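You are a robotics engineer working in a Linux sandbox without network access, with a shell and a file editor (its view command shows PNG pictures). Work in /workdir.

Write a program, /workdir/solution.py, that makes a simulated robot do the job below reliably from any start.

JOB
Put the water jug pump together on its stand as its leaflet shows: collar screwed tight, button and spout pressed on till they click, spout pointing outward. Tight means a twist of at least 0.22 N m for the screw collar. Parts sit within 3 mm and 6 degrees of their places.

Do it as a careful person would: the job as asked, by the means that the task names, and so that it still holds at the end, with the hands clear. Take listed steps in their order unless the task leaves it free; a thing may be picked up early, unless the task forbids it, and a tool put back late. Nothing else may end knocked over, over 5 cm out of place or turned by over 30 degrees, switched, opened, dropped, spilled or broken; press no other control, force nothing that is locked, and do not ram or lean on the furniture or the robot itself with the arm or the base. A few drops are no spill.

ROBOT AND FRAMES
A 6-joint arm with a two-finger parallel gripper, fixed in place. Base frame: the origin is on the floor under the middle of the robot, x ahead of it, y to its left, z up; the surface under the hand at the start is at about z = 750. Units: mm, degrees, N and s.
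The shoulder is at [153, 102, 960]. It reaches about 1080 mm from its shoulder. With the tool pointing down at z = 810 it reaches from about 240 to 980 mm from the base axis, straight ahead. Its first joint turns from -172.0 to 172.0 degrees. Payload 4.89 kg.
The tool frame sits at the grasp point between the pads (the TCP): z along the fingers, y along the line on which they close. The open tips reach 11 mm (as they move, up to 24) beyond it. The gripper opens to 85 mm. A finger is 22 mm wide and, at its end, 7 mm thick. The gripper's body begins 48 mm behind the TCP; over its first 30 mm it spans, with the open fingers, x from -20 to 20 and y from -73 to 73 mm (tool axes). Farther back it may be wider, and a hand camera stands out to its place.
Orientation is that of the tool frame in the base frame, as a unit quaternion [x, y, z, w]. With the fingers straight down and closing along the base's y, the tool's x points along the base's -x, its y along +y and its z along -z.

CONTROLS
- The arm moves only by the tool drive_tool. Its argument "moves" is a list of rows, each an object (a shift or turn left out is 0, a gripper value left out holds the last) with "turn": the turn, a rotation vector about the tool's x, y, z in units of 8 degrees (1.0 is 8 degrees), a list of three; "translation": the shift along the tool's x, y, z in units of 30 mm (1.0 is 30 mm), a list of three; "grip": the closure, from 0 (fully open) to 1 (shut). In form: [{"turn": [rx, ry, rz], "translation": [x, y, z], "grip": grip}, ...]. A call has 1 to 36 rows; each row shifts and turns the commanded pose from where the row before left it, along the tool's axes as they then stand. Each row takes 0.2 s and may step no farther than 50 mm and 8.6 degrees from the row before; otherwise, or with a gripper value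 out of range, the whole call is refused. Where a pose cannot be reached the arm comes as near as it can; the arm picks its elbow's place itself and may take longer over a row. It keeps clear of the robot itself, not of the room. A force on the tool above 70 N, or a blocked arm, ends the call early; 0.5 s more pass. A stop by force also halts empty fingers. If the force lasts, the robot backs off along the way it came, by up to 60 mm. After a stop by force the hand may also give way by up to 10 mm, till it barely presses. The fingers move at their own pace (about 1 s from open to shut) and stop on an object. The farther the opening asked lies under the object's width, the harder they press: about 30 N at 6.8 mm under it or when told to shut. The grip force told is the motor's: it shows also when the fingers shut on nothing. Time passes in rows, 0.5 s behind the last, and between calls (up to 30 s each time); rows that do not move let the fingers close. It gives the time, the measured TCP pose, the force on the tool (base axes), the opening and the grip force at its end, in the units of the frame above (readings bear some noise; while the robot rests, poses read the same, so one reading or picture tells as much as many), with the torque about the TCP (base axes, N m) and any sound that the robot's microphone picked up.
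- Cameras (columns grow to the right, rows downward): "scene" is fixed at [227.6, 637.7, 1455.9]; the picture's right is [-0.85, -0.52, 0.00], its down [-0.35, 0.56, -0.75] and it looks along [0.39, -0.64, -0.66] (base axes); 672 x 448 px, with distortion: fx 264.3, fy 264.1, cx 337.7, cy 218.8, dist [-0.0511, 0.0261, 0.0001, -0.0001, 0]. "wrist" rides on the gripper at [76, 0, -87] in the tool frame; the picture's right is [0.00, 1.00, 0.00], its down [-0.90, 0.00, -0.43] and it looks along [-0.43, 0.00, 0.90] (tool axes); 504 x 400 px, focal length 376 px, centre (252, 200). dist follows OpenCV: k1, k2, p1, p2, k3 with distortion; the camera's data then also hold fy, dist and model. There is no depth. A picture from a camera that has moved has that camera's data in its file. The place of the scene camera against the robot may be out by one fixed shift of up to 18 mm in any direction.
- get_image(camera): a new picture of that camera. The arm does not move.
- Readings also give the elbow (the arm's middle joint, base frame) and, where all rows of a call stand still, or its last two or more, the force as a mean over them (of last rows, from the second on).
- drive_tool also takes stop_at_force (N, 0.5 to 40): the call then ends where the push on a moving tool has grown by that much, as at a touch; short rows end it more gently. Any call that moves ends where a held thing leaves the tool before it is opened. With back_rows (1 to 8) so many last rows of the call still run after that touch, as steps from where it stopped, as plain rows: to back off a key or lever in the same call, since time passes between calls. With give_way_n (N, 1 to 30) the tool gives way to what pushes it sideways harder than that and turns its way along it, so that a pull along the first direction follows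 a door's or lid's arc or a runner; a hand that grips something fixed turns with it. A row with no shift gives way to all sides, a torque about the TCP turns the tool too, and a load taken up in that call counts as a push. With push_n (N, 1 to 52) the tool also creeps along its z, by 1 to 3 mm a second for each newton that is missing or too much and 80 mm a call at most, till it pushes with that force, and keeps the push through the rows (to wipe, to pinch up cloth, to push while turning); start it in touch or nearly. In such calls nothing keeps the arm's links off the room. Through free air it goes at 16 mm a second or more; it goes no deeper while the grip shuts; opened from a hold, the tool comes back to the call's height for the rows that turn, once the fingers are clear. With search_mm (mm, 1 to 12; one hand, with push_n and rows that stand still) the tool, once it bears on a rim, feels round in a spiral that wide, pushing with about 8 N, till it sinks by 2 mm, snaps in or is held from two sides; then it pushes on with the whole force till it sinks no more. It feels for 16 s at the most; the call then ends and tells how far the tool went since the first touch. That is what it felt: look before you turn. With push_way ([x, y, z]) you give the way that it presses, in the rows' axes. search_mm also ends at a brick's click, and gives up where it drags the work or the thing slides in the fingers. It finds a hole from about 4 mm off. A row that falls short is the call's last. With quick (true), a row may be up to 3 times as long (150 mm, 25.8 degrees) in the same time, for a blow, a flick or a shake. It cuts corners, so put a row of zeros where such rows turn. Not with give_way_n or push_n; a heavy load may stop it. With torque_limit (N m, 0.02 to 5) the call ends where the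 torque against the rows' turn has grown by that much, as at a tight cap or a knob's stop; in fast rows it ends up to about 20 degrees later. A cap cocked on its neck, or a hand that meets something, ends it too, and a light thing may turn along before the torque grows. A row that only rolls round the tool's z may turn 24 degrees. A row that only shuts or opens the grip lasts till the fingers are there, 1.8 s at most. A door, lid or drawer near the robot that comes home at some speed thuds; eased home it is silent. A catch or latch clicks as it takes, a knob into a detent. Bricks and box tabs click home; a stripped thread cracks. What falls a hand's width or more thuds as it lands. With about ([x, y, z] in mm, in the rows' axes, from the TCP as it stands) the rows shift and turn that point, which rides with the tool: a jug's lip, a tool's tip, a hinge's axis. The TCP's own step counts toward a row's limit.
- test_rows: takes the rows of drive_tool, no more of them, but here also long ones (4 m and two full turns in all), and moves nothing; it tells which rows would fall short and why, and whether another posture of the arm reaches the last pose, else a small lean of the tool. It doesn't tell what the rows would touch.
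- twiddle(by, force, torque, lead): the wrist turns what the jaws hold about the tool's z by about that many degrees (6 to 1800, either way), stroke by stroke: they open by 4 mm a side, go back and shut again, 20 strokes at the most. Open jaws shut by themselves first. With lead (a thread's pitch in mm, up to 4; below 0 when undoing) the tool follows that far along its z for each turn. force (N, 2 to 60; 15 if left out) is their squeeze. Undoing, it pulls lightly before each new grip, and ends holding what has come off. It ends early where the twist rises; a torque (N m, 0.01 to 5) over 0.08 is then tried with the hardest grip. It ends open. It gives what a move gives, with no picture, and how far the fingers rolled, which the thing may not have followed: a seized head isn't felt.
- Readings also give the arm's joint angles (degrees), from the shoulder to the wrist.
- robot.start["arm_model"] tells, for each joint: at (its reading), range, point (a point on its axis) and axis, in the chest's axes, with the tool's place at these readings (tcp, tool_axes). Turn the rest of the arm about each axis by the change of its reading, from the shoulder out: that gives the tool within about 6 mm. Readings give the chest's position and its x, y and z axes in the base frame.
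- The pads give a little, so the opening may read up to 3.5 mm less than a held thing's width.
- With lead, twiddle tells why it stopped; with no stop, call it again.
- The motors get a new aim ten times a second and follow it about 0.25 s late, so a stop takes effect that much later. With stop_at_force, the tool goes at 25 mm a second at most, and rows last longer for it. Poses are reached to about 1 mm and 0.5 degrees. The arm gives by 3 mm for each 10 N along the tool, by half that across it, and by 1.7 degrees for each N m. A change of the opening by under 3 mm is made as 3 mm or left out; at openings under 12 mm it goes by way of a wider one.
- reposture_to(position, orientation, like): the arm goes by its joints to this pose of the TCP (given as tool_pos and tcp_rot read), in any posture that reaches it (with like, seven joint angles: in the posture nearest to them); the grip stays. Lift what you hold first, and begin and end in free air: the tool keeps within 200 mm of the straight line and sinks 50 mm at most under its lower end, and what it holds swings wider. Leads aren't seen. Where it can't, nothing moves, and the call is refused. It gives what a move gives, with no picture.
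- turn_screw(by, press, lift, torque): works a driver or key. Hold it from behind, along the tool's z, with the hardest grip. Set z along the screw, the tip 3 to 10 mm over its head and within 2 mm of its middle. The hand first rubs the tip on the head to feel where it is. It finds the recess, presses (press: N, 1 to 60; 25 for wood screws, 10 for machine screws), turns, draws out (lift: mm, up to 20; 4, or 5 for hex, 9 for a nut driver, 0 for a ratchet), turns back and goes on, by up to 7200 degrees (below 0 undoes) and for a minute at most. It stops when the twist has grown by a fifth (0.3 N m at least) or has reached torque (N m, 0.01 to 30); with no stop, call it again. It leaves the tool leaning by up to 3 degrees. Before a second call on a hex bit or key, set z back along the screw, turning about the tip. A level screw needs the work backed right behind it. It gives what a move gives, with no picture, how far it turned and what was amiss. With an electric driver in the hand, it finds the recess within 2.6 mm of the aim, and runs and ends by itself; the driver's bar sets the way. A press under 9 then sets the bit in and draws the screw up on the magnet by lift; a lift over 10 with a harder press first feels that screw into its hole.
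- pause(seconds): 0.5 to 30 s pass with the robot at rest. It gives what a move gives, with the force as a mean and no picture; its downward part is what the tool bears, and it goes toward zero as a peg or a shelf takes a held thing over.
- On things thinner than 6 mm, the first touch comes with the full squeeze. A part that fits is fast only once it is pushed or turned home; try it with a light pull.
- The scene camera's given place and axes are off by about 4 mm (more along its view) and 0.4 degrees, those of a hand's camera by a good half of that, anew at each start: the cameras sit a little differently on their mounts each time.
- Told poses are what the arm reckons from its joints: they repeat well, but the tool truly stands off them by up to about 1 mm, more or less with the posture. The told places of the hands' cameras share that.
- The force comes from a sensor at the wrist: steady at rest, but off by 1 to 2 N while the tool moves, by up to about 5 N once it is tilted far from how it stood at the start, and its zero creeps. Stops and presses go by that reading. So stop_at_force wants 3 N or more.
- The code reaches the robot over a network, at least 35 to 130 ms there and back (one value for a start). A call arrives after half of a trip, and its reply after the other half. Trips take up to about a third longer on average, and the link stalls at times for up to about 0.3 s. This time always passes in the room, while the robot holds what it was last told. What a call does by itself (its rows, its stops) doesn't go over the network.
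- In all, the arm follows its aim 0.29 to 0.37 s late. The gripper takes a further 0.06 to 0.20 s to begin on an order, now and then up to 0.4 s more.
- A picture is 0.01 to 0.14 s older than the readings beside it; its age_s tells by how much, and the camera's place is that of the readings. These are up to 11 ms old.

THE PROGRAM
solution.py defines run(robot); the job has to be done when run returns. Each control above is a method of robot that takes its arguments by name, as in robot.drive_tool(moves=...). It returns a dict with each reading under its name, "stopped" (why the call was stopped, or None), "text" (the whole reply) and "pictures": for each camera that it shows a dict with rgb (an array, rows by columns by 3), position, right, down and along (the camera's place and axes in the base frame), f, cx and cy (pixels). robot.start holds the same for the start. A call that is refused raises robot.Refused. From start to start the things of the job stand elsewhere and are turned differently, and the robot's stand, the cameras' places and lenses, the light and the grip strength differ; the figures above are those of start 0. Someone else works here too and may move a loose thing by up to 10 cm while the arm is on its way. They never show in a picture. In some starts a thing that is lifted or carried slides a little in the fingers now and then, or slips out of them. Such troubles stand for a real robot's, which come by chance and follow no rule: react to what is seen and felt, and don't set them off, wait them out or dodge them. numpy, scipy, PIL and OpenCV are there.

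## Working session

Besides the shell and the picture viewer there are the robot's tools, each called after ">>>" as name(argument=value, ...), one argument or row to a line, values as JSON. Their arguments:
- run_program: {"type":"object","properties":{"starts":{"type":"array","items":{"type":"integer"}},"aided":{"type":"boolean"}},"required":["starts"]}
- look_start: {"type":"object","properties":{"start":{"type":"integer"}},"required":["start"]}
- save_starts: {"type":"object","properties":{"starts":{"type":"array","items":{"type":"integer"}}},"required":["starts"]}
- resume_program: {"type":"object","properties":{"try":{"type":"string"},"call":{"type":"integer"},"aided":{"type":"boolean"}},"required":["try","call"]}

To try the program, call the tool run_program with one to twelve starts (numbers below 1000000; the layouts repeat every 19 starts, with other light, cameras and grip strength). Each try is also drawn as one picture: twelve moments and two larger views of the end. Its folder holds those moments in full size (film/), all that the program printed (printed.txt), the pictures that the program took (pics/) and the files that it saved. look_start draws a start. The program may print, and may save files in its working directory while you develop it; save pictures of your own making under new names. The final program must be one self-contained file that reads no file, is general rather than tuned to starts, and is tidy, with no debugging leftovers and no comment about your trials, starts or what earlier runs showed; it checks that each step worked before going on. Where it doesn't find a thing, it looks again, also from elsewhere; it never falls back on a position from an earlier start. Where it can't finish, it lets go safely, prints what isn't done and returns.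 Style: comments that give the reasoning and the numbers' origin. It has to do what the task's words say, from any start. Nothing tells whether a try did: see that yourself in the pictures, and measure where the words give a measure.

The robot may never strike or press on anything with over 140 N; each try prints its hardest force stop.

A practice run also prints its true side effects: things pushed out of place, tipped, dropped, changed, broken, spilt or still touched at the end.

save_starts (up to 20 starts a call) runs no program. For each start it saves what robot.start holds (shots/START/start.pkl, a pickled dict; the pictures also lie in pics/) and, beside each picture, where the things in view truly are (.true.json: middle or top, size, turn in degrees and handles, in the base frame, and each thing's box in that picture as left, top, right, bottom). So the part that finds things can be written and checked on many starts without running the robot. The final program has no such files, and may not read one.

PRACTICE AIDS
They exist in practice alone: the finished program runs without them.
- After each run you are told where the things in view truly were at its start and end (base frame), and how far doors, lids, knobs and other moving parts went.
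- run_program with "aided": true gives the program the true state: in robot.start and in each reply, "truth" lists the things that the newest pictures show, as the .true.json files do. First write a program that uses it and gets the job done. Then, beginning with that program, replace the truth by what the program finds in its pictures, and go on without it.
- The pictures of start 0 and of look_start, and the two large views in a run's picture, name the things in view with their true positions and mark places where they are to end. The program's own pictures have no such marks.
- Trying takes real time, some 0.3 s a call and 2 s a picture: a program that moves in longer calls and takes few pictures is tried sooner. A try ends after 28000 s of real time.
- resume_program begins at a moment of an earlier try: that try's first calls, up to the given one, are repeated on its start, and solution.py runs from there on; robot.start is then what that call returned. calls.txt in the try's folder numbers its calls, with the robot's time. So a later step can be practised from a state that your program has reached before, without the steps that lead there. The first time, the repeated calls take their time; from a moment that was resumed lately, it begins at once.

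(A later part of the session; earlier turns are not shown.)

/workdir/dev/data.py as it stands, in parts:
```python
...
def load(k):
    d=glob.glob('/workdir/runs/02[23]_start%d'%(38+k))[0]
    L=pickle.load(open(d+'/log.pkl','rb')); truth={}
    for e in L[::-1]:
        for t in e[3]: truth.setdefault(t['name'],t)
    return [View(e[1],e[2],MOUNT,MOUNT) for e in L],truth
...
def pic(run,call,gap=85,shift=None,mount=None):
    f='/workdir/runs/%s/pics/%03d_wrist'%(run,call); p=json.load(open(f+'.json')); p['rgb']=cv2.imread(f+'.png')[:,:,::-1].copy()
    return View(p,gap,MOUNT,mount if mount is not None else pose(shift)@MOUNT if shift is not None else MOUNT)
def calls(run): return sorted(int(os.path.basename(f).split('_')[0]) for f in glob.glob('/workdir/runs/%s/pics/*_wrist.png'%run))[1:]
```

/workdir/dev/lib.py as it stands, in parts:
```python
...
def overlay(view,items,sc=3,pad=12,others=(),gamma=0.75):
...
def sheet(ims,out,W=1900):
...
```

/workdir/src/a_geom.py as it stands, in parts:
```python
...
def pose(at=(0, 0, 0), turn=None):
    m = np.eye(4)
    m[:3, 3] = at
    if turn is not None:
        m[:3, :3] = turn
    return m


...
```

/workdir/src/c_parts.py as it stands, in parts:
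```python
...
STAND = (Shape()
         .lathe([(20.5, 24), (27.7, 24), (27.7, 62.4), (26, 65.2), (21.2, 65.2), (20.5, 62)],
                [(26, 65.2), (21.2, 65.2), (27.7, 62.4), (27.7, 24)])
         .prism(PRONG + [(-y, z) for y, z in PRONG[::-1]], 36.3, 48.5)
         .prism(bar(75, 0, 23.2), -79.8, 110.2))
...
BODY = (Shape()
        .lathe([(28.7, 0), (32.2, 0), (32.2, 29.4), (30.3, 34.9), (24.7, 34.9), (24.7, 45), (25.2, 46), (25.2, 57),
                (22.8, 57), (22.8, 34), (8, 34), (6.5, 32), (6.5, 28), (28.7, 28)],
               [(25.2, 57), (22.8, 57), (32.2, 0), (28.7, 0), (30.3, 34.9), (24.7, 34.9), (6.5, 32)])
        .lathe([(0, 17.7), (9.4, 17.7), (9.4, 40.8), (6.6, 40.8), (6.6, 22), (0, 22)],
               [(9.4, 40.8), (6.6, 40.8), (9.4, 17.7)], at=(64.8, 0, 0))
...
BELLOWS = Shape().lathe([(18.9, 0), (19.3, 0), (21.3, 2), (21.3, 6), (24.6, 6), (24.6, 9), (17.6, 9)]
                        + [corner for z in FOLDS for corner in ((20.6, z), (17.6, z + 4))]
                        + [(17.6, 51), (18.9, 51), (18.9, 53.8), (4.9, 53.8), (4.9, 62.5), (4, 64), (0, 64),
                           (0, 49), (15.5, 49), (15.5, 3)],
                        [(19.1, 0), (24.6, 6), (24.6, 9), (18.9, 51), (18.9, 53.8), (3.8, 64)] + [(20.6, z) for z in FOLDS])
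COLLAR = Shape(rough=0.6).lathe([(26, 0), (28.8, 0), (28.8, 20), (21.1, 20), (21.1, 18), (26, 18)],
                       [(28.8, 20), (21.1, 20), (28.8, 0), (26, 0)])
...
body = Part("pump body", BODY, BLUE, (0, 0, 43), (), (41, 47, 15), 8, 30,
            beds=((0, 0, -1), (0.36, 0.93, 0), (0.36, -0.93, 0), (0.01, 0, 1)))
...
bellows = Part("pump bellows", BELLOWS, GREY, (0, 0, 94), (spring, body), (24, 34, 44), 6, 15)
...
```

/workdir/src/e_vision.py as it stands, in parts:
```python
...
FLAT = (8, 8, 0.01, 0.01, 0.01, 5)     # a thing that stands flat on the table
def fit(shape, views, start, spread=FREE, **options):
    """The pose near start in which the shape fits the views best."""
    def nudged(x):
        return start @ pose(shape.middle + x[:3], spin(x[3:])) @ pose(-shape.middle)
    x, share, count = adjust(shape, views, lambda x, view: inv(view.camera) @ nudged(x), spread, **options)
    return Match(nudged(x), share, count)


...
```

```bash
cd /workdir; cat /tmp/a.py; sed -n 149,172p runs/028_start14/printed.txt
```

```text
exec(open('/workdir/dev/data.py').read())
ims=[]
for k,part in ((2,spout),(5,spout),(6,spout),(7,spout),(8,spout),(15,spout),(17,spout),(3,body),(4,spring),(18,spring),(18,bellows)):
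    b,V,tr=bench(k); S=V[5:15]; t=tr[part.name]; c=np.array(t['centre'])
    for p in (spout,bellows,spring,riser): 
        if PARTS.index(p)>=0 and (body, collar, bung, button, ring, spout, bellows, spring, riser).index(p)>=(body, collar, bung, button, ring, spout, bellows, spring, riser).index(part): b.loose.pop(p,None)
    points = apply(b.leaflet, grid(range(-570, 571, 6), range(-760, 100, 6), (15, 45)))
    sp=spots(S,part.colour,points,b.things(part),12)
    T=upright(c,t['yaw'])@pose(-part.shape.middle); m=b.judge(part,S,T)
    sc=scans(part.shape,S,[T],4,4)[0][0]
    ground = Terrain(b.leaflet, b.plates()).height
    near=min(sp,key=lambda p:norm((p-c)[:2]))
    top=scans(part.shape,S,[pose(near, rest) @ pose(-part.shape.middle) for rest in part.rests],44,4,ground)[:6]
    print(k,part.name,[int(norm((p-c)[:2])) for p in sp],'true %.2f scan %.2f'%(m.share,sc),['%.2f:%d'%(s,norm(apply(P,part.shape.middle)-c)) for s,P in top])
    for v in facing(S,c,0)[:3]:
        uv=v.pixels(apply(inv(v.camera),c)); ims.append(cv2.resize(cv2.getRectSubPix(v.rgb,(130,130),tuple(map(float,uv)))[::-1,::-1,::-1],None,fx=1.6,fy=1.6))
sheet(ims,'pics/log.png',1900)
 491 117   59 > fit screw collar
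 498 119   59   locate screw collar [ 418.4 -187.2  749.7] t1.0 y0 ERR [-0.4 -1.3 -0.3] tilt 1/0
 507 120   59   pick screw collar gap 58.4 force 33 slant 0 pose [-47.   0.   0.  -4.]
 511 121   59   in_fingers [ 1.   0.  -1.4] [ 0.   2.1 -0. ] 0.57 ERR [-1.  -0.8  2. ] tilt 2/0
 513 122   59   in_fingers [-0.1 -0.1  0.1] [ 0.2 -0.6 -0. ] 0.53 ERR [-0.8 -1.5  1.4] tilt 1/2
 513 122   60   line_up screw collar False False
 517 123   60   in_fingers [-0. -0. -0.] [ 0.1  0.  -0. ] 0.53 ERR [-0.  -0.8  1.7] tilt 0/1
 519 124   60   in_fingers [ 0.1  0.  -0.2] [-0.2  0.4  0. ] 0.55 ERR [-0.6 -1.   1.8] tilt 0/1
 521 124   60   insert screw collar True at [ 0.2  0.8 98.4] t0.4 y83
 530 126   60   inspect screw collar 10.7 [-0.1 -0.7 97.7] t4.9 y-0 ERR [-0.5 -1.2  3.6] tilt 5/0
 530 126   60   > screw 
 537 127   61     drive 4 0.15 True tcp [654.4  97.2 864.3] F [-0.5, -0.5, 3.4] T [0.05, -0.19, 0.0] gap 58.9/32.0  []
 543 127   61     drive 4 0.15 True tcp [655.2  98.1 864.5] F [-1.0, 0.0, 5.2] T [0.08, -0.15, 0.03] gap 58.9/26.8  []
 549 127   61     drive 4 0.15 True tcp [655.9  98.1 864.5] F [-0.5, 0.2, 2.9] T [0.08, -0.11, 0.03] gap 58.9/26.3  []
 555 127   61     drive 4 0.15 True tcp [655.2  97.3 864.6] F [0.3, -0.2, 3.2] T [0.03, 0.07, 0.04] gap 58.9/26.2  []
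 561 127   61     drive 4 0.15 True tcp [655.   96.9 863.8] F [-0.1, -0.3, 3.0] T [0.03, -0.03, 0.04] gap 58.9/27.0  []
 567 127   61     drive 4 0.15 False tcp [654.1  97.8 864.8] F [-3.4, -0.6, 2.1] T [0.1, 0.07, -0.23] gap 58.9/26.2 stopped in row 3: the torque grew by the amount asked; the c []
 568 127   61     drive  True tcp [655.2  97.8 865. ] F [-0.8, 0.2, 0.5] T [0.08, -0.03, -0.02] gap 58.9/26.1  []
 569 127   61     drive  True tcp [655.3  97.9 864.9] F [0.3, 0.0, 0.0] T [0.06, -0.01, 0.0] gap 58.9/26.1  []
 570 127   61     drive  True tcp [655.5  98.  864.9] F [0.5, -0.4, 0.3] T [0.07, 0.01, 0.61] gap 58.9/26.4  []
 573 127   61   screw  True
 579 129   61   inspect screw collar None loose [ 0.8 -0.9 89. ] t5.6 y0ERR [-0.6 -1.   1.9] tilt 6/0
 579 129   61 fit screw collar False
 579 129   61 > fit screw collar
```

```bash
cd /workdir; cat /tmp/t.py; cat > /tmp/c.py <<'EOF'
exec(open('/workdir/dev/data.py').read())
st,mount=pickle.load(open('/tmp/m28.pkl','rb')); run='028_start14'; C=calls(run)
ims=[]
for n,z in ((125,95),(126,95),(128,87),(129,87)):
    v=pic(run,C[n-1],85,mount=mount)
    s=fit(STAND,[v],st,FLAT).place
    oth=[(BODY,s@body.seat),(BELLOWS,s@bellows.seat)]
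    a=overlay(v,[(COLLAR,s@pose((0,0,z)))],sc=3,pad=25,others=oth)
    b=overlay(v,[(COLLAR,s@pose((0,0,z)))],sc=3,pad=25,others=oth)
    ims.append(a)
sheet(ims,'pics/a.png',1200)
EOF
OMP_NUM_THREADS=1 python3 /tmp/c.py
```

```text
exec(open('/workdir/dev/data.py').read())
R='028_start14'; C=calls(R); st,mo=pickle.load(open('/tmp/m28.pkl','rb'))
g=Grip(collar,pose((0,0,tip_reach(58)+4),DOWN),58)
for n in (121,122,123,124):
    v=pic(R,C[n-1],58,mount=mo); r=in_fingers(g,v); print(n,(r-g.held)[:3,3],turn_of(r@inv(g.held)),fit(COLLAR,[v],v.tool@r,(.1,)*6,reaches=(2,)).share)
b=Bench(upright((877,85,750),-90)); b.stand=st; b.seated={p:pose((.8,1,0))@p.seat for p in PARTS[:6]}
for ns,z in (((125,126),95),((128,129),95)):
    V=[pic(R,C[n-1],mount=mo) for n in ns]; b.follow_stand(V); start=b.stand@pose((.8,1,z))
    for up in (0,4,8,13,-4,-8):
        m=b.judge(collar,V,raised(start,up),spread=(2,2,3,.03,.03,12),reaches=(6,4,2,2))
        if m.count: l=b.judge(collar,V,m.place); print(up,(inv(b.stand)@m.place)[:3,3],'%.2f %.2f'%(m.share,m.merit),'free %.2f %.2f'%(l.share,l.merit),l.count and tilt_of(l.place))
V=[pic(R,C[n-1],mount=mo) for n in (66,67)]
for turn in range(0,360,45):
    m=fit(SPRING,V,upright((458.5,114.4,750),turn)); print(turn,m.place[:3,3],round(heading(m.place[:3,0])),round(tilt_of(m.place),1),round(m.share,2))
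```

View /workdir/pics/a.png

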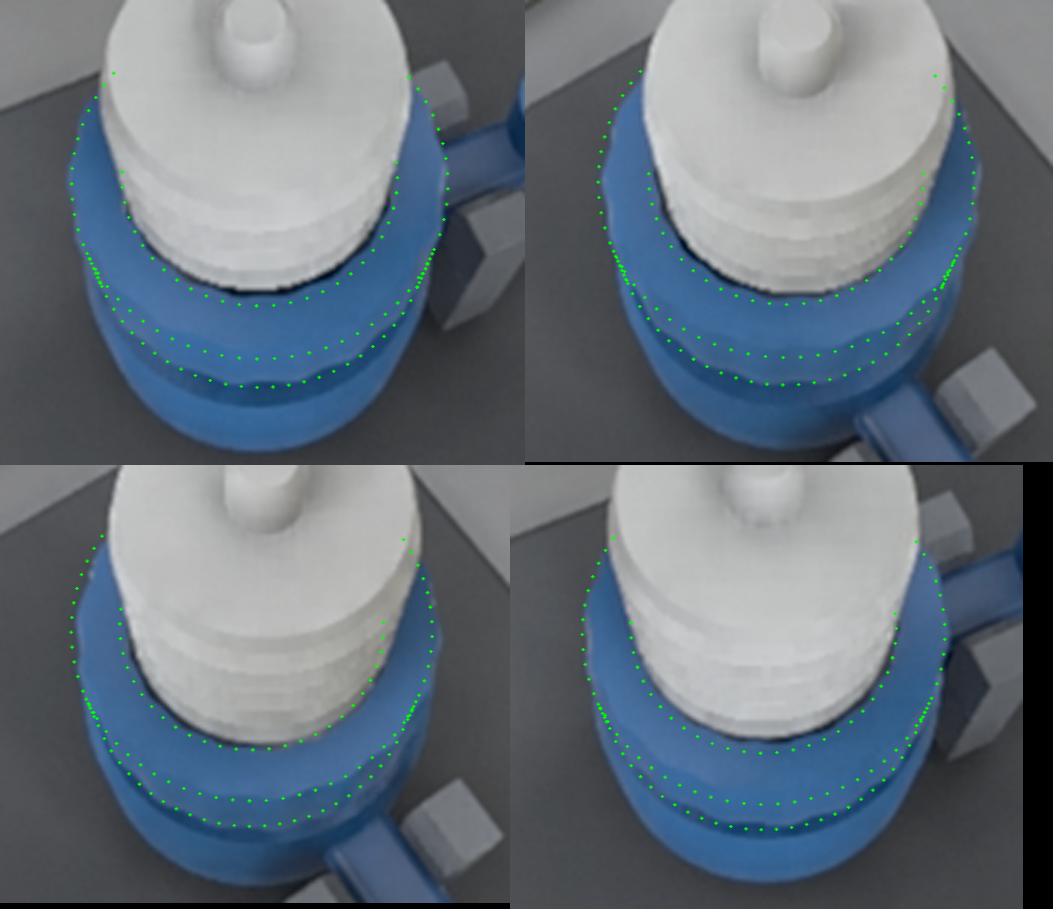

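```bash
cd /workdir; sed -n 1,148p runs/028_start14/printed.txt | cut -c1-190 | grep -v "drive 5 False" | head -120
```

```text
   0   0    0 > explore 
  12   6    4   find_leaflet  [877.1  84.6 750. ] t0.0 y-90
  33  16    5   survey  10
  43  20   28 explore  stand [654.3  98.  749.9] t0.0 y-96 mount [-1.4  0.8 -6.4] boards 2 missing []
  43  20   28 > fit neck bung
  50  22   28   locate neck bung [685.  524.5 749.9] t0.8 y0 ERR [ 1.9 -0.6 -0.1] tilt 1/0
  59  23   29   pick neck bung gap 52.8 force 20 slant 0 pose [31. -0.  0.  6.]
  63  24   29   in_fingers [-0.1  0.   0.5] [-0.2 -0.4 -0. ] 0.86 ERR [ 0.6 -0.7  0.7] tilt 0/0
  65  25   29   in_fingers [ 0.1 -0.  -0.3] [-0.1 -0.  -0. ] 0.88 ERR [ 0.3 -0.7  0.2] tilt 0/0
  67  25   29   insert neck bung True at [ 0.1  0.1 62. ] t0.2 y136
  75  27   29   inspect neck bung 0.6 [ 0.2  0.4 57.6] t0.1 y-0 ERR [ 0.7 -1.6  0.5] tilt 0/0
  75  27   29 fit neck bung True
  75  27   29 > fit pump body
  80  29   31   locate pump body [571.  242.9 758.2] t0.3 y96 ERR [ 0.8 -1.2  0.7] tilt 0/0
  89  30   32   pick pump body gap 49.6 force 22 slant 0 pose [  12.    0.   -0. -144.]
  94  31   33   in_fingers [-0.6  0.1  0.1] [-0.2 -0.  -0. ] 0.81 ERR [ 0.6 -1.2  0.6] tilt 1/1
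  96  32   33   in_fingers [-0.  -0.   0.1] [-0.  0.  0.] 0.81 ERR [ 0.4 -1.4  1. ] tilt 0/0
  98  32   33   insert pump body True at [-0.2  0.4 44.5] t0.2 y-0
 106  34   34   inspect pump body 0.3 [ 0.5  1.  43.3] t0.1 y-0 ERR [ 0.1 -1.7 -0.3] tilt 0/0
 106  34   34 fit pump body True
 106  34   34 > fit riser tube
 113  36   34   locate riser tube [438.6 276.  750.8] t0.1 y-0 ERR [ 0.6 -0.9  0.8] tilt 0/0
 122  37   35   pick riser tube gap 12.0 force 23 slant 0 pose [19.  0.  0. -2.]
 126  38   35   in_fingers [ 0.2  0.1 -0.8] [-0.1  0.3  0. ] 0.83 ERR [-0.6 -0.7  2.2] tilt 0/0
 128  39   36   in_fingers [-0.2  0.   0.6] [-0. -0.  0.] 0.87 ERR [-0.  -1.2  1.5] tilt 0/0
 130  39   36   insert riser tube True at [ 0.8  1.4 51.3] t0.5 y87
 138  41   36   inspect riser tube 1.1 [-0.1  1.9 33.1] t1.0 y-0 ERR [ 0.8 -1.5  1. ] tilt 1/0
 138  41   36 fit riser tube True
 138  41   36 > fit valve ring
 145  43   36   locate valve ring [780.8 326.9 750.8] t0.6 y-0 ERR [ 0.8 -1.1  0.8] tilt 1/0
 154  44   37   pick valve ring gap 21.6 force 25 slant 0 pose [15.  0.  0. 80.]
 158  45   37   in_fingers [0.  0.  0.1] [ 0.   0.1 -0. ] 0.80 ERR [-0.3 -1.1  1.5] tilt 0/0
 160  46   37   in_fingers [-0.1  0.   0. ] [ 0.  -0.3  0. ] 0.81 ERR [-0.6 -1.1  1.2] tilt 0/0
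 162  46   37   insert valve ring True at [ 0.   0.9 96. ] t0.2 y90
 170  48   38   inspect valve ring 1.4 [-0.3  0.8 82.4] t1.8 y0 ERR [-0.1 -1.1  1.3] tilt 2/0
 170  48   38 fit valve ring True
 170  48   38 > fit pump spring
 177  50   38   locate pump spring [496.1 161.1 749.4] t1.5 y2 ERR [-0.1 -0.3 -0.1] tilt 2/0
 186  51   39   pick pump spring gap 29.6 force 30 slant 0 pose [ 3.  0.  0. -2.]
 190  52   39   in_fingers [ 0.6  0.1 -1.5] [ 0.2 -0.9  0. ] 0.62 ERR [-1.2 -0.4  2.3] tilt 1/0
 192  53   39   in_fingers [ 0.2  0.  -0.3] [-0.2  0.   0. ] 0.60 ERR [-0.7 -0.8  2.8] tilt 0/1
 198  54   39   in_fingers [ 0.4  0.1 -0.9] [-0.1 -0.6 -0. ] 0.52 ERR [-1.6 -0.7  3.8] tilt 1/4
 200  55   40   in_fingers [ 0.1  0.1 -0.3] [-0.2 -0.7 -0.1] 0.53 ERR [-1.8 -0.6  3.7] tilt 1/5
 206  56   40   in_fingers [-0.  -0.  -0.2] [-0.1 -0.8 -0. ] 0.56 ERR [-1.2 -0.4  3.8] tilt 1/5
 208  57   40   in_fingers [ 0.1  0.  -0.2] [ 0.2 -0.3  0.1] 0.54 ERR [-1.6 -1.1  4.4] tilt 0/6
 214  58   41   in_fingers [-0.2 -0.   0.2] [-0.   0.3 -0. ] 0.53 ERR [-0.7 -0.4  3.6] tilt 0/6
 216  59   41   in_fingers [-0.1  0.   0. ] [ 0.1 -0.3 -0. ] 0.54 ERR [-1.7 -0.3  3.5] tilt 0/5
 222  60   41   in_fingers [ 0.6 -0.1 -0.7] [-0.1 -0.8 -0.1] 0.56 ERR [-1.3 -0.4  4.6] tilt 1/5
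 224  61   42   in_fingers [-0.1 -0.   0.1] [ 0.  -0.1 -0.1] 0.54 ERR [-1.8 -1.   4.9] tilt 0/5
 230  62   42   in_fingers [0.1 0.  0.1] [ 0.  -0.7 -0. ] 0.55 ERR [-2.1 -0.9  4.5] tilt 1/4
 232  63   42   in_fingers [-0.3 -0.   0.2] [-0.  -0.2 -0.1] 0.56 ERR [-0.9 -0.9  4.4] tilt 0/5
 238  64   43   in_fingers [-0.   0.1  0.1] [-0.2 -0.7 -0.1] 0.56 ERR [-1.  -0.4  4. ] tilt 1/4
 240  65   43   in_fingers [-0.2 -0.1  0.1] [ 0.1  0.  -0. ] 0.55 ERR [-1.6 -0.3  3.9] tilt 0/5
 243  65   43   insert pump spring False at [  0.3  -0.2 109.7] t0.4 y87
 243  65   43   > set_down 
 247  65   43     drive 4 False tcp [461.4 114.3 804.3] F [-0.6, 0.1, 1.2] T [-0.01, -0.09, 0.0] gap 29.6/30.1 stopped in row 9: the force on the tool changed by as much a []
 249  65   43   set_down  
 249  65   43 fit pump spring False
 249  65   43 > fit pump spring
 258  67   44   locate pump spring [458.5 114.4 749.5] t0.2 y-4 ERR [ 1.6 -0.6  0. ] tilt 0/0
 267  68   44   pick pump spring gap 29.6 force 30 slant 0 pose [-3. -0.  0. -4.]
 271  69   44   in_fingers [-1.1  0.1  0.9] [0.4 0.4 0. ] 0.65 ERR [ 2.5 -0.7 -1.2] tilt 1/0
 273  70   45   in_fingers [-0.1  0.1  0. ] [-0.1 -0.3 -0.1] 0.64 ERR [ 2.8 -1.2 -0.8] tilt 0/0
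 279  71   45   in_fingers [ 0.  -0.1 -0. ] [0.2 0.2 0. ] 0.65 ERR [ 2.1 -0.9 -0.5] tilt 0/0
 281  72   45   in_fingers [-0.1  0.1  0. ] [-0.  -0.2 -0. ] 0.64 ERR [ 2.5 -0.9 -0.9] tilt 0/0
 287  73   46   in_fingers [ 0.1 -0.  -0. ] [0.  0.2 0. ] 0.65 ERR [ 2.  -1.2 -0.8] tilt 1/0
 289  74   46   in_fingers [-0.   0.1 -0. ] [-0.1 -0.2 -0.1] 0.64 ERR [ 2.6 -0.8 -0.8] tilt 0/1
 295  75   46   in_fingers [ 0.  -0.   0.1] [-0.   0.2 -0. ] 0.64 ERR [ 2.1 -1.2 -1.3] tilt 0/0
 297  76   46   in_fingers [ 0.   0.  -0.1] [ 0.1 -0.1 -0. ] 0.63 ERR [ 2.4 -1.4 -0.8] tilt 0/1
 303  77   47   in_fingers [-0.1 -0.1  0.2] [ 0.2  0.2 -0. ] 0.65 ERR [ 2.2 -1.1 -1. ] tilt 1/0
 305  78   47   in_fingers [-0.   0.  -0.1] [-0.  -0.3 -0. ] 0.64 ERR [ 2.6 -1.1 -1.4] tilt 1/1
 311  79   47   in_fingers [ 0.1 -0.1 -0. ] [ 0.1  0.2 -0. ] 0.67 ERR [ 2.7 -1.  -0.4] tilt 0/1
 313  80   48   in_fingers [ 0.   0.1 -0.1] [-0.1 -0.2 -0.1] 0.65 ERR [ 2.9 -0.6 -0.6] tilt 0/1
 319  81   48   in_fingers [ 0.  -0.1  0. ] [0.1 0.2 0. ] 0.66 ERR [ 1.9 -1.3 -0.9] tilt 0/0
 321  82   48   in_fingers [-0.1  0.   0.1] [-0.1 -0.2 -0. ] 0.64 ERR [ 2.3 -1.3 -1.3] tilt 0/0
 324  82   48   insert pump spring False at [  0.5   0.2 104. ] t0.1 y98
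 324  82   48   > set_down 
 328  82   49     drive 4 False tcp [458.  114.6 802.9] F [0.0, -0.3, 0.9] T [0.03, 0.02, 0.0] gap 29.1/29.8 stopped in row 9: the force on the tool changed by as much a []
 330  82   49   set_down  
 330  82   49 fit pump spring False
 330  82   49 > fit pump spring
 339  84   49   locate pump spring [458.7 115.3 750.8] t0.5 y3 ERR [ 1.6 -0.9  1.2] tilt 1/0
 348  85   49   pick pump spring gap 29.1 force 29 slant 0 pose [-3. -0. -0. -4.]
 352  86   50   in_fingers [ 1.3  0.1 -0.8] [-0.1 -0.3  0. ] 0.52 ERR [ 1.2 -1.7  3. ] tilt 0/0
 354  87   50   in_fingers [-0.5  0.3  1.4] [-0.   0.2  0.2] 0.62 ERR [ 0.7 -0.2  1.7] tilt 0/0
 360  88   50   in_fingers [-1.1 -0.2  1.9] [-0.3  0.2 -0.1] 0.63 ERR [ 2.1 -1.  -0.6] tilt 0/0
 362  89   51   in_fingers [-0.2 -0.   0.2] [ 0.  -0.1 -0. ] 0.63 ERR [ 1.9 -1.4 -0.9] tilt 0/1
 368  90   51   in_fingers [-0.1 -0.1  0.1] [ 0.1  0.1 -0.1] 0.66 ERR [ 2.  -1.4 -1.4] tilt 0/0
 370  91   51   in_fingers [ 0.  -0.  -0.1] [ 0.2 -0.2 -0. ] 0.65 ERR [ 2.2 -1.3 -0.8] tilt 0/0
 376  92   51   in_fingers [ 0.  -0.1  0. ] [ 0.1  0.2 -0. ] 0.67 ERR [ 2.6 -0.7 -1.2] tilt 0/0
 378  93   52   in_fingers [-0.  -0.1  0. ] [ 0.4 -0.1  0. ] 0.67 ERR [ 3.  -0.9 -0.9] tilt 1/0
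 384  94   52   in_fingers [-0.  -0.1  0.1] [0.1 0.1 0. ] 0.66 ERR [ 2.2 -1.3 -1.6] tilt 0/1
 386  95   52   in_fingers [-0.  -0.1  0. ] [ 0.2 -0.   0.1] 0.67 ERR [ 2.7 -1.4 -0.7] tilt 0/1
 392  96   53   in_fingers [ 0.2  0.1 -0.2] [-0.2  0.1  0.1] 0.66 ERR [ 2.6 -1.4 -0.7] tilt 0/1
 394  97   53   in_fingers [-0. -0. -0.] [ 0.2 -0.1  0.1] 0.65 ERR [ 2.8 -1.5 -0.6] tilt 0/1
 400  98   53   in_fingers [-0. -0.  0.] [-0.1  0.1  0.1] 0.66 ERR [ 2.  -1.3 -0.5] tilt 0/1
 402  99   53   in_fingers [ 0.   0.1 -0.1] [ 0.  -0.2  0. ] 0.64 ERR [ 2.7 -0.9 -1. ] tilt 0/1
 405  99   54   insert pump spring False at [ -0.4   0.  104.2] t0.2 y97
 405  99   54   > set_down 
 409  99   54     drive 4 False tcp [458.7 113.7 804.8] F [0.1, -0.1, 1.3] T [0.02, 0.04, 0.0] gap 29.1/29.7 stopped in row 9: the force on the tool changed by as much a []
 411  99   54   set_down  
 411  99   54 fit pump spring False
 411  99   54 > fit pump spring
 420 101   54   locate pump spring [459.3 114.4 749.1] t1.1 y-0 ERR [ 1.7 -0.6 -0.4] tilt 1/0
 429 102   55   pick pump spring gap 29.1 force 28 slant 0 pose [-3. -0. -0. -4.]
 433 103   55   in_fingers [ 0.6  0.  -0.8] [-0.2 -0.3 -0.1] 0.60 ERR [ 0.2 -1.6 -0.1] tilt 0/0
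 435 104   55   in_fingers [ 0.2 -0.1 -0.3] [-0.2  0.1 -0.1] 0.61 ERR [ 0.  -1.   0.5] tilt 0/0
 437 104   55   insert pump spring True at [ 0.5  0.6 78.5] t0.2 y97
 445 106   56   inspect pump spring -0.3 [ 0.3  0.  77.7] t0.6 y2 ERR [ 0.7 -0.7 -0.8] tilt 1/0
 445 106   56 fit pump spring True
 445 106   56 > fit pump bellows
 450 108   56   locate pump bellows [ 530.4 -227.1  758.3] t0.2 y-0 ERR [-0.5 -1.   0.3] tilt 0/0
 459 109   56   pick pump bellows gap 40.0 force 33 slant 0 pose [-41.   0.   0.   0.]
 463 110   57   in_fingers [-0.  -0.   0.4] [ 0.   0.8 -0. ] 0.71 ERR [-0.2 -1.4  0.4] tilt 1/0
 465 111   57   in_fingers [-0. -0.  0.] [-0.1  0.   0. ] 0.71 ERR [ 0.1 -0.9  0.7] tilt 0/0
 471 112   57   in_fingers [ 0.  -0.  -0.1] [-0.   0.1 -0. ] 0.69 ERR [-0.2 -0.9  0.8] tilt 0/1
 473 113   57   in_fingers [-0.  0.  0.] [ 0.  0. -0.] 0.70 ERR [-0.  -0.8  1.1] tilt 0/1
 479 114   58   in_fingers [ 0.  0. -0.] [ 0.   0.1 -0. ] 0.70 ERR [ 0.  -1.2  1. ] tilt 0/1
 481 115   58   in_fingers [ 0. -0. -0.] [-0. -0.  0.] 0.70 ERR [ 0.1 -1.6  1.1] tilt 0/1
 483 115   58   insert pump bellows True at [ 1.1  1.8 95.2] t0.3 y85
```

```bash
cd /workdir; grep -l "snap" runs/*/printed.txt | tail -5; f=$(grep -l "snap" runs/*/printed.txt | tail -1); grep -n -B8 -A8 "snap" $f | cut -c1-260 | head -80
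```

```text
runs/016_start14/printed.txt
runs/018_start14/printed.txt
18-65.81474892008885
19-    [([643.0, 0.0, 862.0], -95.0, 4), ([653.0, 96.0, 877.0], -76.0, 4), ([651.0, 78.0, 822.0], -97.0, 4), ([652.0, 84.0, 790.0], -96.0, 0)]
20-push12 [646.4  31.4 877.3] F [-1.2, -4.6, 11.3] T [0.05, 0.11, 0.02] gap 10.4 21.9 None ['mean force: [-1.41, -4.75, 10.92]']
21-65.81368957255961
22-    [([643.0, 0.0, 862.0], -95.0, 4), ([654.0, 96.0, 877.0], -76.0, 4), ([651.0, 78.0, 822.0], -96.0, 4), ([652.0, 84.0, 790.0], -96.0, 0)]
23-push16 [646.1  30.9 876.6] F [-1.1, -7.2, 15.7] T [0.11, 0.12, 0.01] gap 10.4 21.8 None ['mean force: [-0.54, -6.17, 14.81]']
24-65.11474892008891
25-    [([643.0, 0.0, 861.0], -95.0, 4), ([653.0, 95.0, 878.0], -76.0, 4), ([651.0, 78.0, 822.0], -96.0, 4), ([652.0, 84.0, 790.0], -96.0, 0)]
26:push20 [646.1  30.  875. ] F [-1.8, -9.7, 20.0] T [0.0, 0.09, -0.01] gap 10.4 22.4 None ['mean force: [-1.7, -8.64, 18.37]', 'heard: snap']
27-63.514425946326014
28-    [([643.0, -2.0, 859.0], -95.0, 4), ([653.0, 94.0, 878.0], -76.0, 5), ([651.0, 77.0, 822.0], -96.0, 5), ([652.0, 84.0, 790.0], -96.0, 0)]
29-open [646.1  30.1 875.6] F [0.4, -0.1, 0.2] T [0.0, 0.06, -0.01] gap 24.0 0.1 None ['mean force: [0.27, 0.04, 0.54]']
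30-TRUE {'name': 'pump spout', 'centre': [642.0, 2.0, 866.0], 'size': [84.0, 18.0, 87.0], 'yaw': -96.0, 'tilt': 0, 'foot_top_z': [822.0, 909.0]}
31-    [([642.0, 2.0, 866.0], -96.0, 0), ([654.0, 99.0, 876.0], -77.0, 0), ([651.0, 78.0, 821.0], -97.0, 0), ([652.0, 84.0, 790.0], -96.0, 0)]
```

```bash
cd /workdir; cat dev/p6.py | head -70; sed -n 1,40p runs/016_start14/printed.txt | cut -c1-200
```

```text
def job(s):
    a=s.a; s.say('begin')
    s.stand=upright((654.23,97.85,749.87),-96.5); s.cal=pose((0.75,3.39,-4.89),spin(np.array([0.01,0.07,-0.05])))
    s.truth.update({'pump spout':dict(centre=[670,-199,808],yaw=-90)})
    def tr(n): s.look('tw'); print('   ',[(s.truth[k]['centre'],s.truth[k]['yaw'],s.truth[k]['tilt']) for k in (n,'pump bellows','pump body','pump stand') if k in s.truth])
    s.up(1000); a.open_to(85)
    T=s.locate('pump spout',SPOUT,90,(-33,0,0)); h=s.pick(T,35.5,10.5,yaw=wrap(heading(T[:3,0])),open_=34); h=s.inhand(SPOUT,h,'spout held'); tr('pump spout')
    s.seat(h,43+40.8-15,25,x=64.8,keyed=True,force=3); tr('pump spout')
    for n in (2,4,8,12,16,20,25,30,35,40):
        s.press(n); print((a.tcp@h)[2,3]-750); tr('pump spout')
        if 'heard' in a.reply['text']: break
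    s.release(14,'pump spout'); tr('pump spout')
begin [655.5  98.2 863.6] F [-0.1, -0.6, 0.4] T [0.1, -0.1, 0.45] gap 58.9 26.9 None []
open [654.7  97.5 863.5] F [-0.4, -0.3, 0.8] T [0.04, -0.05, -0.01] gap 68.8 0.1 None ['mean force: [-0.32, -0.57, 0.33]']
TRUE {'name': 'screw collar', 'centre': [655.0, 99.0, 847.0], 'size': [59.0, 59.0, 20.0], 'yaw': -35.0, 'tilt': 0, 'foot_top_z': [837.0, 857.0]}
press button [457.8  -87.79 749.25] 0.5088623696506309 0.9313247318817769
at [457.  -88.3 773.9] F [-0.5, 0.2, 0.7] T [-0.03, -0.07, 0.0] gap 64.8 0.1 None []
grip [457.  -88.3 774. ] F [-0.2, 0.0, 0.5] T [-0.01, -0.04, 0.0] gap 48.4 19.7 None ['mean force: [-0.28, -0.04, 0.72]']
lifted [ 456.3  -87.1 1000.1] F [-0.6, -0.6, -0.1] T [0.07, -0.07, -0.03] gap 48.4 18.8 None []
inhand [0.26 0.59 0.41] [-0.08  0.24  0.  ] 0.7158930909785304
seat [653.6  97.3 923.3] F [0.5, -0.2, 1.2] T [0.03, 0.03, 0.01] gap 48.4 19.5 stopped in row 9: the force on the tool changed by as much as was asked; the commanded pose now lies on the row's line, a
part z 149.08810826415788 xy [0.61 0.17]
    [([654.0, 99.0, 909.0], -167.0, 0), ([654.0, 99.0, 876.0], -77.0, 0), ([651.0, 78.0, 821.0], -97.0, 0), ([652.0, 84.0, 790.0], -96.0, 0)]
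push4 [653.7  97.4 923.2] F [0.3, -0.2, 3.3] T [0.0, 0.05, 0.01] gap 48.4 19.2 None ['mean force: [0.12, -0.13, 3.25]']
148.85810826415798
    [([654.0, 99.0, 909.0], -167.0, 0), ([654.0, 99.0, 876.0], -77.0, 0), ([651.0, 78.0, 821.0], -97.0, 0), ([652.0, 84.0, 790.0], -96.0, 0)]
push8 [654.   97.4 923.2] F [-0.4, -0.3, 7.3] T [0.03, 0.0, 0.0] gap 48.4 19.3 None ['mean force: [-0.2, -0.07, 6.83]']
148.85810826415798
    [([654.0, 99.0, 909.0], -167.0, 0), ([654.0, 99.0, 876.0], -77.0, 0), ([651.0, 78.0, 821.0], -97.0, 0), ([652.0, 84.0, 790.0], -96.0, 0)]
push12 [653.8  97.4 923.1] F [-0.8, 0.1, 12.0] T [-0.01, 0.11, 0.0] gap 48.4 19.4 None ['mean force: [0.74, -0.13, 11.12]']
148.75961956797482
    [([654.0, 99.0, 909.0], -167.0, 0), ([654.0, 99.0, 876.0], -77.0, 0), ([651.0, 78.0, 821.0], -97.0, 0), ([652.0, 84.0, 790.0], -96.0, 0)]
push16 [653.9  97.5 922.6] F [-0.2, -1.1, 15.7] T [-0.03, 0.03, 0.0] gap 48.4 19.8 None ['mean force: [0.07, 0.58, 14.89]']
148.26141643727817
    [([654.0, 99.0, 909.0], -167.0, 0), ([654.0, 99.0, 876.0], -77.0, 0), ([651.0, 78.0, 821.0], -97.0, 0), ([652.0, 84.0, 790.0], -96.0, 0)]
push20 [653.9  97.4 920.2] F [0.6, 0.0, 18.4] T [-0.02, 0.0, -0.01] gap 48.4 19.5 None ['mean force: [0.46, 0.15, 17.45]']
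145.86293805127912
    [([654.0, 99.0, 909.0], -166.0, 0), ([654.0, 99.0, 876.0], -77.0, 0), ([651.0, 78.0, 821.0], -97.0, 0), ([652.0, 84.0, 790.0], -96.0, 0)]
push25 [654.1  97.7 914.9] F [-0.2, -0.8, 19.0] T [0.08, -0.05, 0.0] gap 48.4 19.0 None ['mean force: [-0.56, -0.35, 19.52]']
140.56293805127905
    [([654.0, 99.0, 909.0], -166.0, 0), ([654.0, 99.0, 876.0], -77.0, 0), ([651.0, 78.0, 821.0], -97.0, 0), ([652.0, 84.0, 790.0], -96.0, 0)]
push30 [654.5  97.4 901.8] F [-0.1, -0.1, 18.6] T [0.06, 0.0, -0.01] gap 48.0 18.2 None ['mean force: [-0.4, 0.44, 19.23]']
127.46293805127902
    [([655.0, 99.0, 909.0], -167.0, 0), ([654.0, 99.0, 876.0], -77.0, 0), ([651.0, 78.0, 821.0], -97.0, 0), ([652.0, 84.0, 790.0], -96.0, 0)]
push35 [654.2  97.6 881.9] F [-2.1, 1.5, 23.8] T [0.14, 0.04, 0.02] gap 48.4 19.8 None ['mean force: [-0.84, 0.26, 17.91]', 'heard: snap']
107.5611478539156
    [([654.0, 99.0, 908.0], -166.0, 0), ([654.0, 99.0, 876.0], -77.0, 0), ([651.0, 78.0, 821.0], -97.0, 0), ([652.0, 84.0, 790.0], -96.0, 0)]
push40 [654.5  97.6 881.8] F [-4.8, 1.5, 39.1] T [0.15, 0.14, 0.01] gap 48.8 20.1 None ['mean force: [-4.7, 1.47, 37.17]']
107.46285362603749
    [([655.0, 99.0, 907.0], -166.0, 0), ([655.0, 99.0, 876.0], -77.0, 0), ([651.0, 78.0, 821.0], -97.0, 0), ([652.0, 84.0, 790.0], -96.0, 0)]
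open [654.6  97.8 881.8] F [-0.2, -0.6, 0.5] T [0.07, -0.03, 0.0] gap 56.4 0.1 None ['mean force: [-0.05, -0.38, 0.63]']
TRUE {'name': 'press button', 'centre': [655.0, 99.0, 908.0], 'size': [49.0, 49.0, 19.0], 'yaw': -166.0, 'tilt': 0, 'foot_top_z': [898.0, 917.0]}
```

```bash
cd /workdir; grep -oh "heard[^]]*" runs/*/printed.txt | sort | uniq -c; sed -n 176,200p runs/028_start14/printed.txt | cut -c1-200; grep -c . runs/028_start14/calls.txt; sed -n 530,545p runs/028_start14/calls.txt | cut -c1-200
```

```text
      2 heard: snap'
 606 135   63   in_fingers [ 0.2  0.1 -2.2] [ 0.   1.9 -0. ] 0.51 ERR [-2.  -1.4  2. ] tilt 2/0
 608 136   63   in_fingers [ 0.1 -0.  -0.3] [ 0.1  0.  -0.3] 0.52 ERR [-2.8 -1.2  2.2] tilt 0/2
 610 136   63   drive 5 False tcp [655.1  97.2 895.8] F [0.5, -1.3, 0.5] T [0.17, 0.21, 0.09] gap 58.0/32.6 stopped in row 12: the force on the tool changed by as much  []
 614 137   63   in_fingers [-0.   0.   0.2] [ 0.   1.4 -0. ] 0.52 ERR [-2.2 -1.8  1.7] tilt 1/1
 616 138   63   in_fingers [ 0.1 -0.  -0.1] [-0.   0.1  0. ] 0.51 ERR [-2.8 -1.8  1.8] tilt 0/2
 618 138   64   drive 5 False tcp [655.   97.1 896.4] F [0.3, -1.1, 1.3] T [0.15, 0.22, 0.07] gap 58.0/31.9 stopped in row 12: the force on the tool changed by as much  []
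 622 139   64   in_fingers [-0.   0.  -0.1] [ 0.1  0.5 -0.2] 0.51 ERR [-2.8 -1.6  1.8] tilt 0/1
 624 140   64   in_fingers [ 0.1 -0.  -0. ] [-0.   0.2  0. ] 0.50 ERR [-2.8 -1.5  1.3] tilt 0/2
 626 140   64   drive 5 False tcp [655.2  97.6 896. ] F [0.8, -1.2, 0.7] T [0.14, 0.19, 0.08] gap 58.0/31.9 stopped in row 12: the force on the tool changed by as much  []
 631 141   64   in_fingers [-0.   0.   0.1] [ 0.1  1.1 -0.2] 0.52 ERR [-2.1 -1.8  1.4] tilt 1/0
 633 142   64   in_fingers [-0.   0.   0.2] [ 0.  0. -0.] 0.54 ERR [-2.3 -1.9  1.1] tilt 0/2
 635 142   64   drive 5 False tcp [654.4  97.  895.8] F [0.7, -1.0, 0.2] T [0.12, 0.22, 0.09] gap 58.0/31.5 stopped in row 12: the force on the tool changed by as much  []
 639 143   65   in_fingers [-0.1 -0.  -0.7] [ 0.   0.4 -0.1] 0.51 ERR [-2.7 -1.3  2. ] tilt 1/1
 641 144   65   in_fingers [ 0.1  0.1 -0.1] [-0.   0.1  0.1] 0.51 ERR [-2.6 -1.2  1.8] tilt 0/1
 643 144   65   drive 5 False tcp [652.2  97.1 880.5] F [0.7, -0.8, -0.1] T [0.11, 0.19, 0.06] gap 58.0/32.1 stopped in row 17: the force on the tool changed by as much  []
 648 145   65   in_fingers [ 0.2 -0.1  0.3] [ 0.1  2.9 -0.5] 0.55 ERR [-3.  -1.6  1.9] tilt 3/2
 650 146   65   in_fingers [ 0.1  0.  -0.1] [-0.   0.   0.1] 0.57 ERR [-2.8 -2.   1.5] tilt 0/1
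 652 146   65   drive 5 False tcp [652.7  96.7 881.3] F [1.0, -1.1, -0.3] T [0.14, 0.23, 0.1] gap 58.0/32.0 stopped in row 16: the force on the tool changed by as much  []
 657 147   66   in_fingers [ 0.  -0.  -0.4] [ 0.1  3.3 -0.2] 0.59 ERR [-2.1 -1.3  1.7] tilt 3/3
 659 148   66   in_fingers [-0.  -0.   0.3] [ 0.   0.2 -0.1] 0.55 ERR [-2.7 -1.7  0.8] tilt 0/0
 661 148   66   drive 5 False tcp [653.1  95.6 894.2] F [0.9, -1.4, 0.5] T [0.15, 0.29, 0.13] gap 58.0/31.9 stopped in row 11: the force on the tool changed by as much  []
 662 148   66   insert screw collar False at [  0.7   1.9 128.6] t0.2 y107
 662 148   66   > set_down 
 664 148   66     drive  False tcp [457.2 116.  821.4] F [3.3, -3.7, 22.3] T [0.03, 0.18, 0.05] gap 58.0/32.6  []
 664 148   66   ! set_down  Trouble('a move ended early (out of reach)')
903
530 725.0 s get_image
531 726.3 s drive_tool
532 728.2 s drive_tool
533 728.3 s get_image
534 729.5 s drive_tool
535 735.6 s drive_tool
536 737.7 s drive_tool
537 744.6 s drive_tool
538 745.9 s drive_tool
539 746.9 s drive_tool
540 749.6 s drive_tool
541 750.6 s drive_tool
542 751.9 s drive_tool
543 759.0 s drive_tool
544 760.6 s drive_tool
545 761.5 s drive_tool
```

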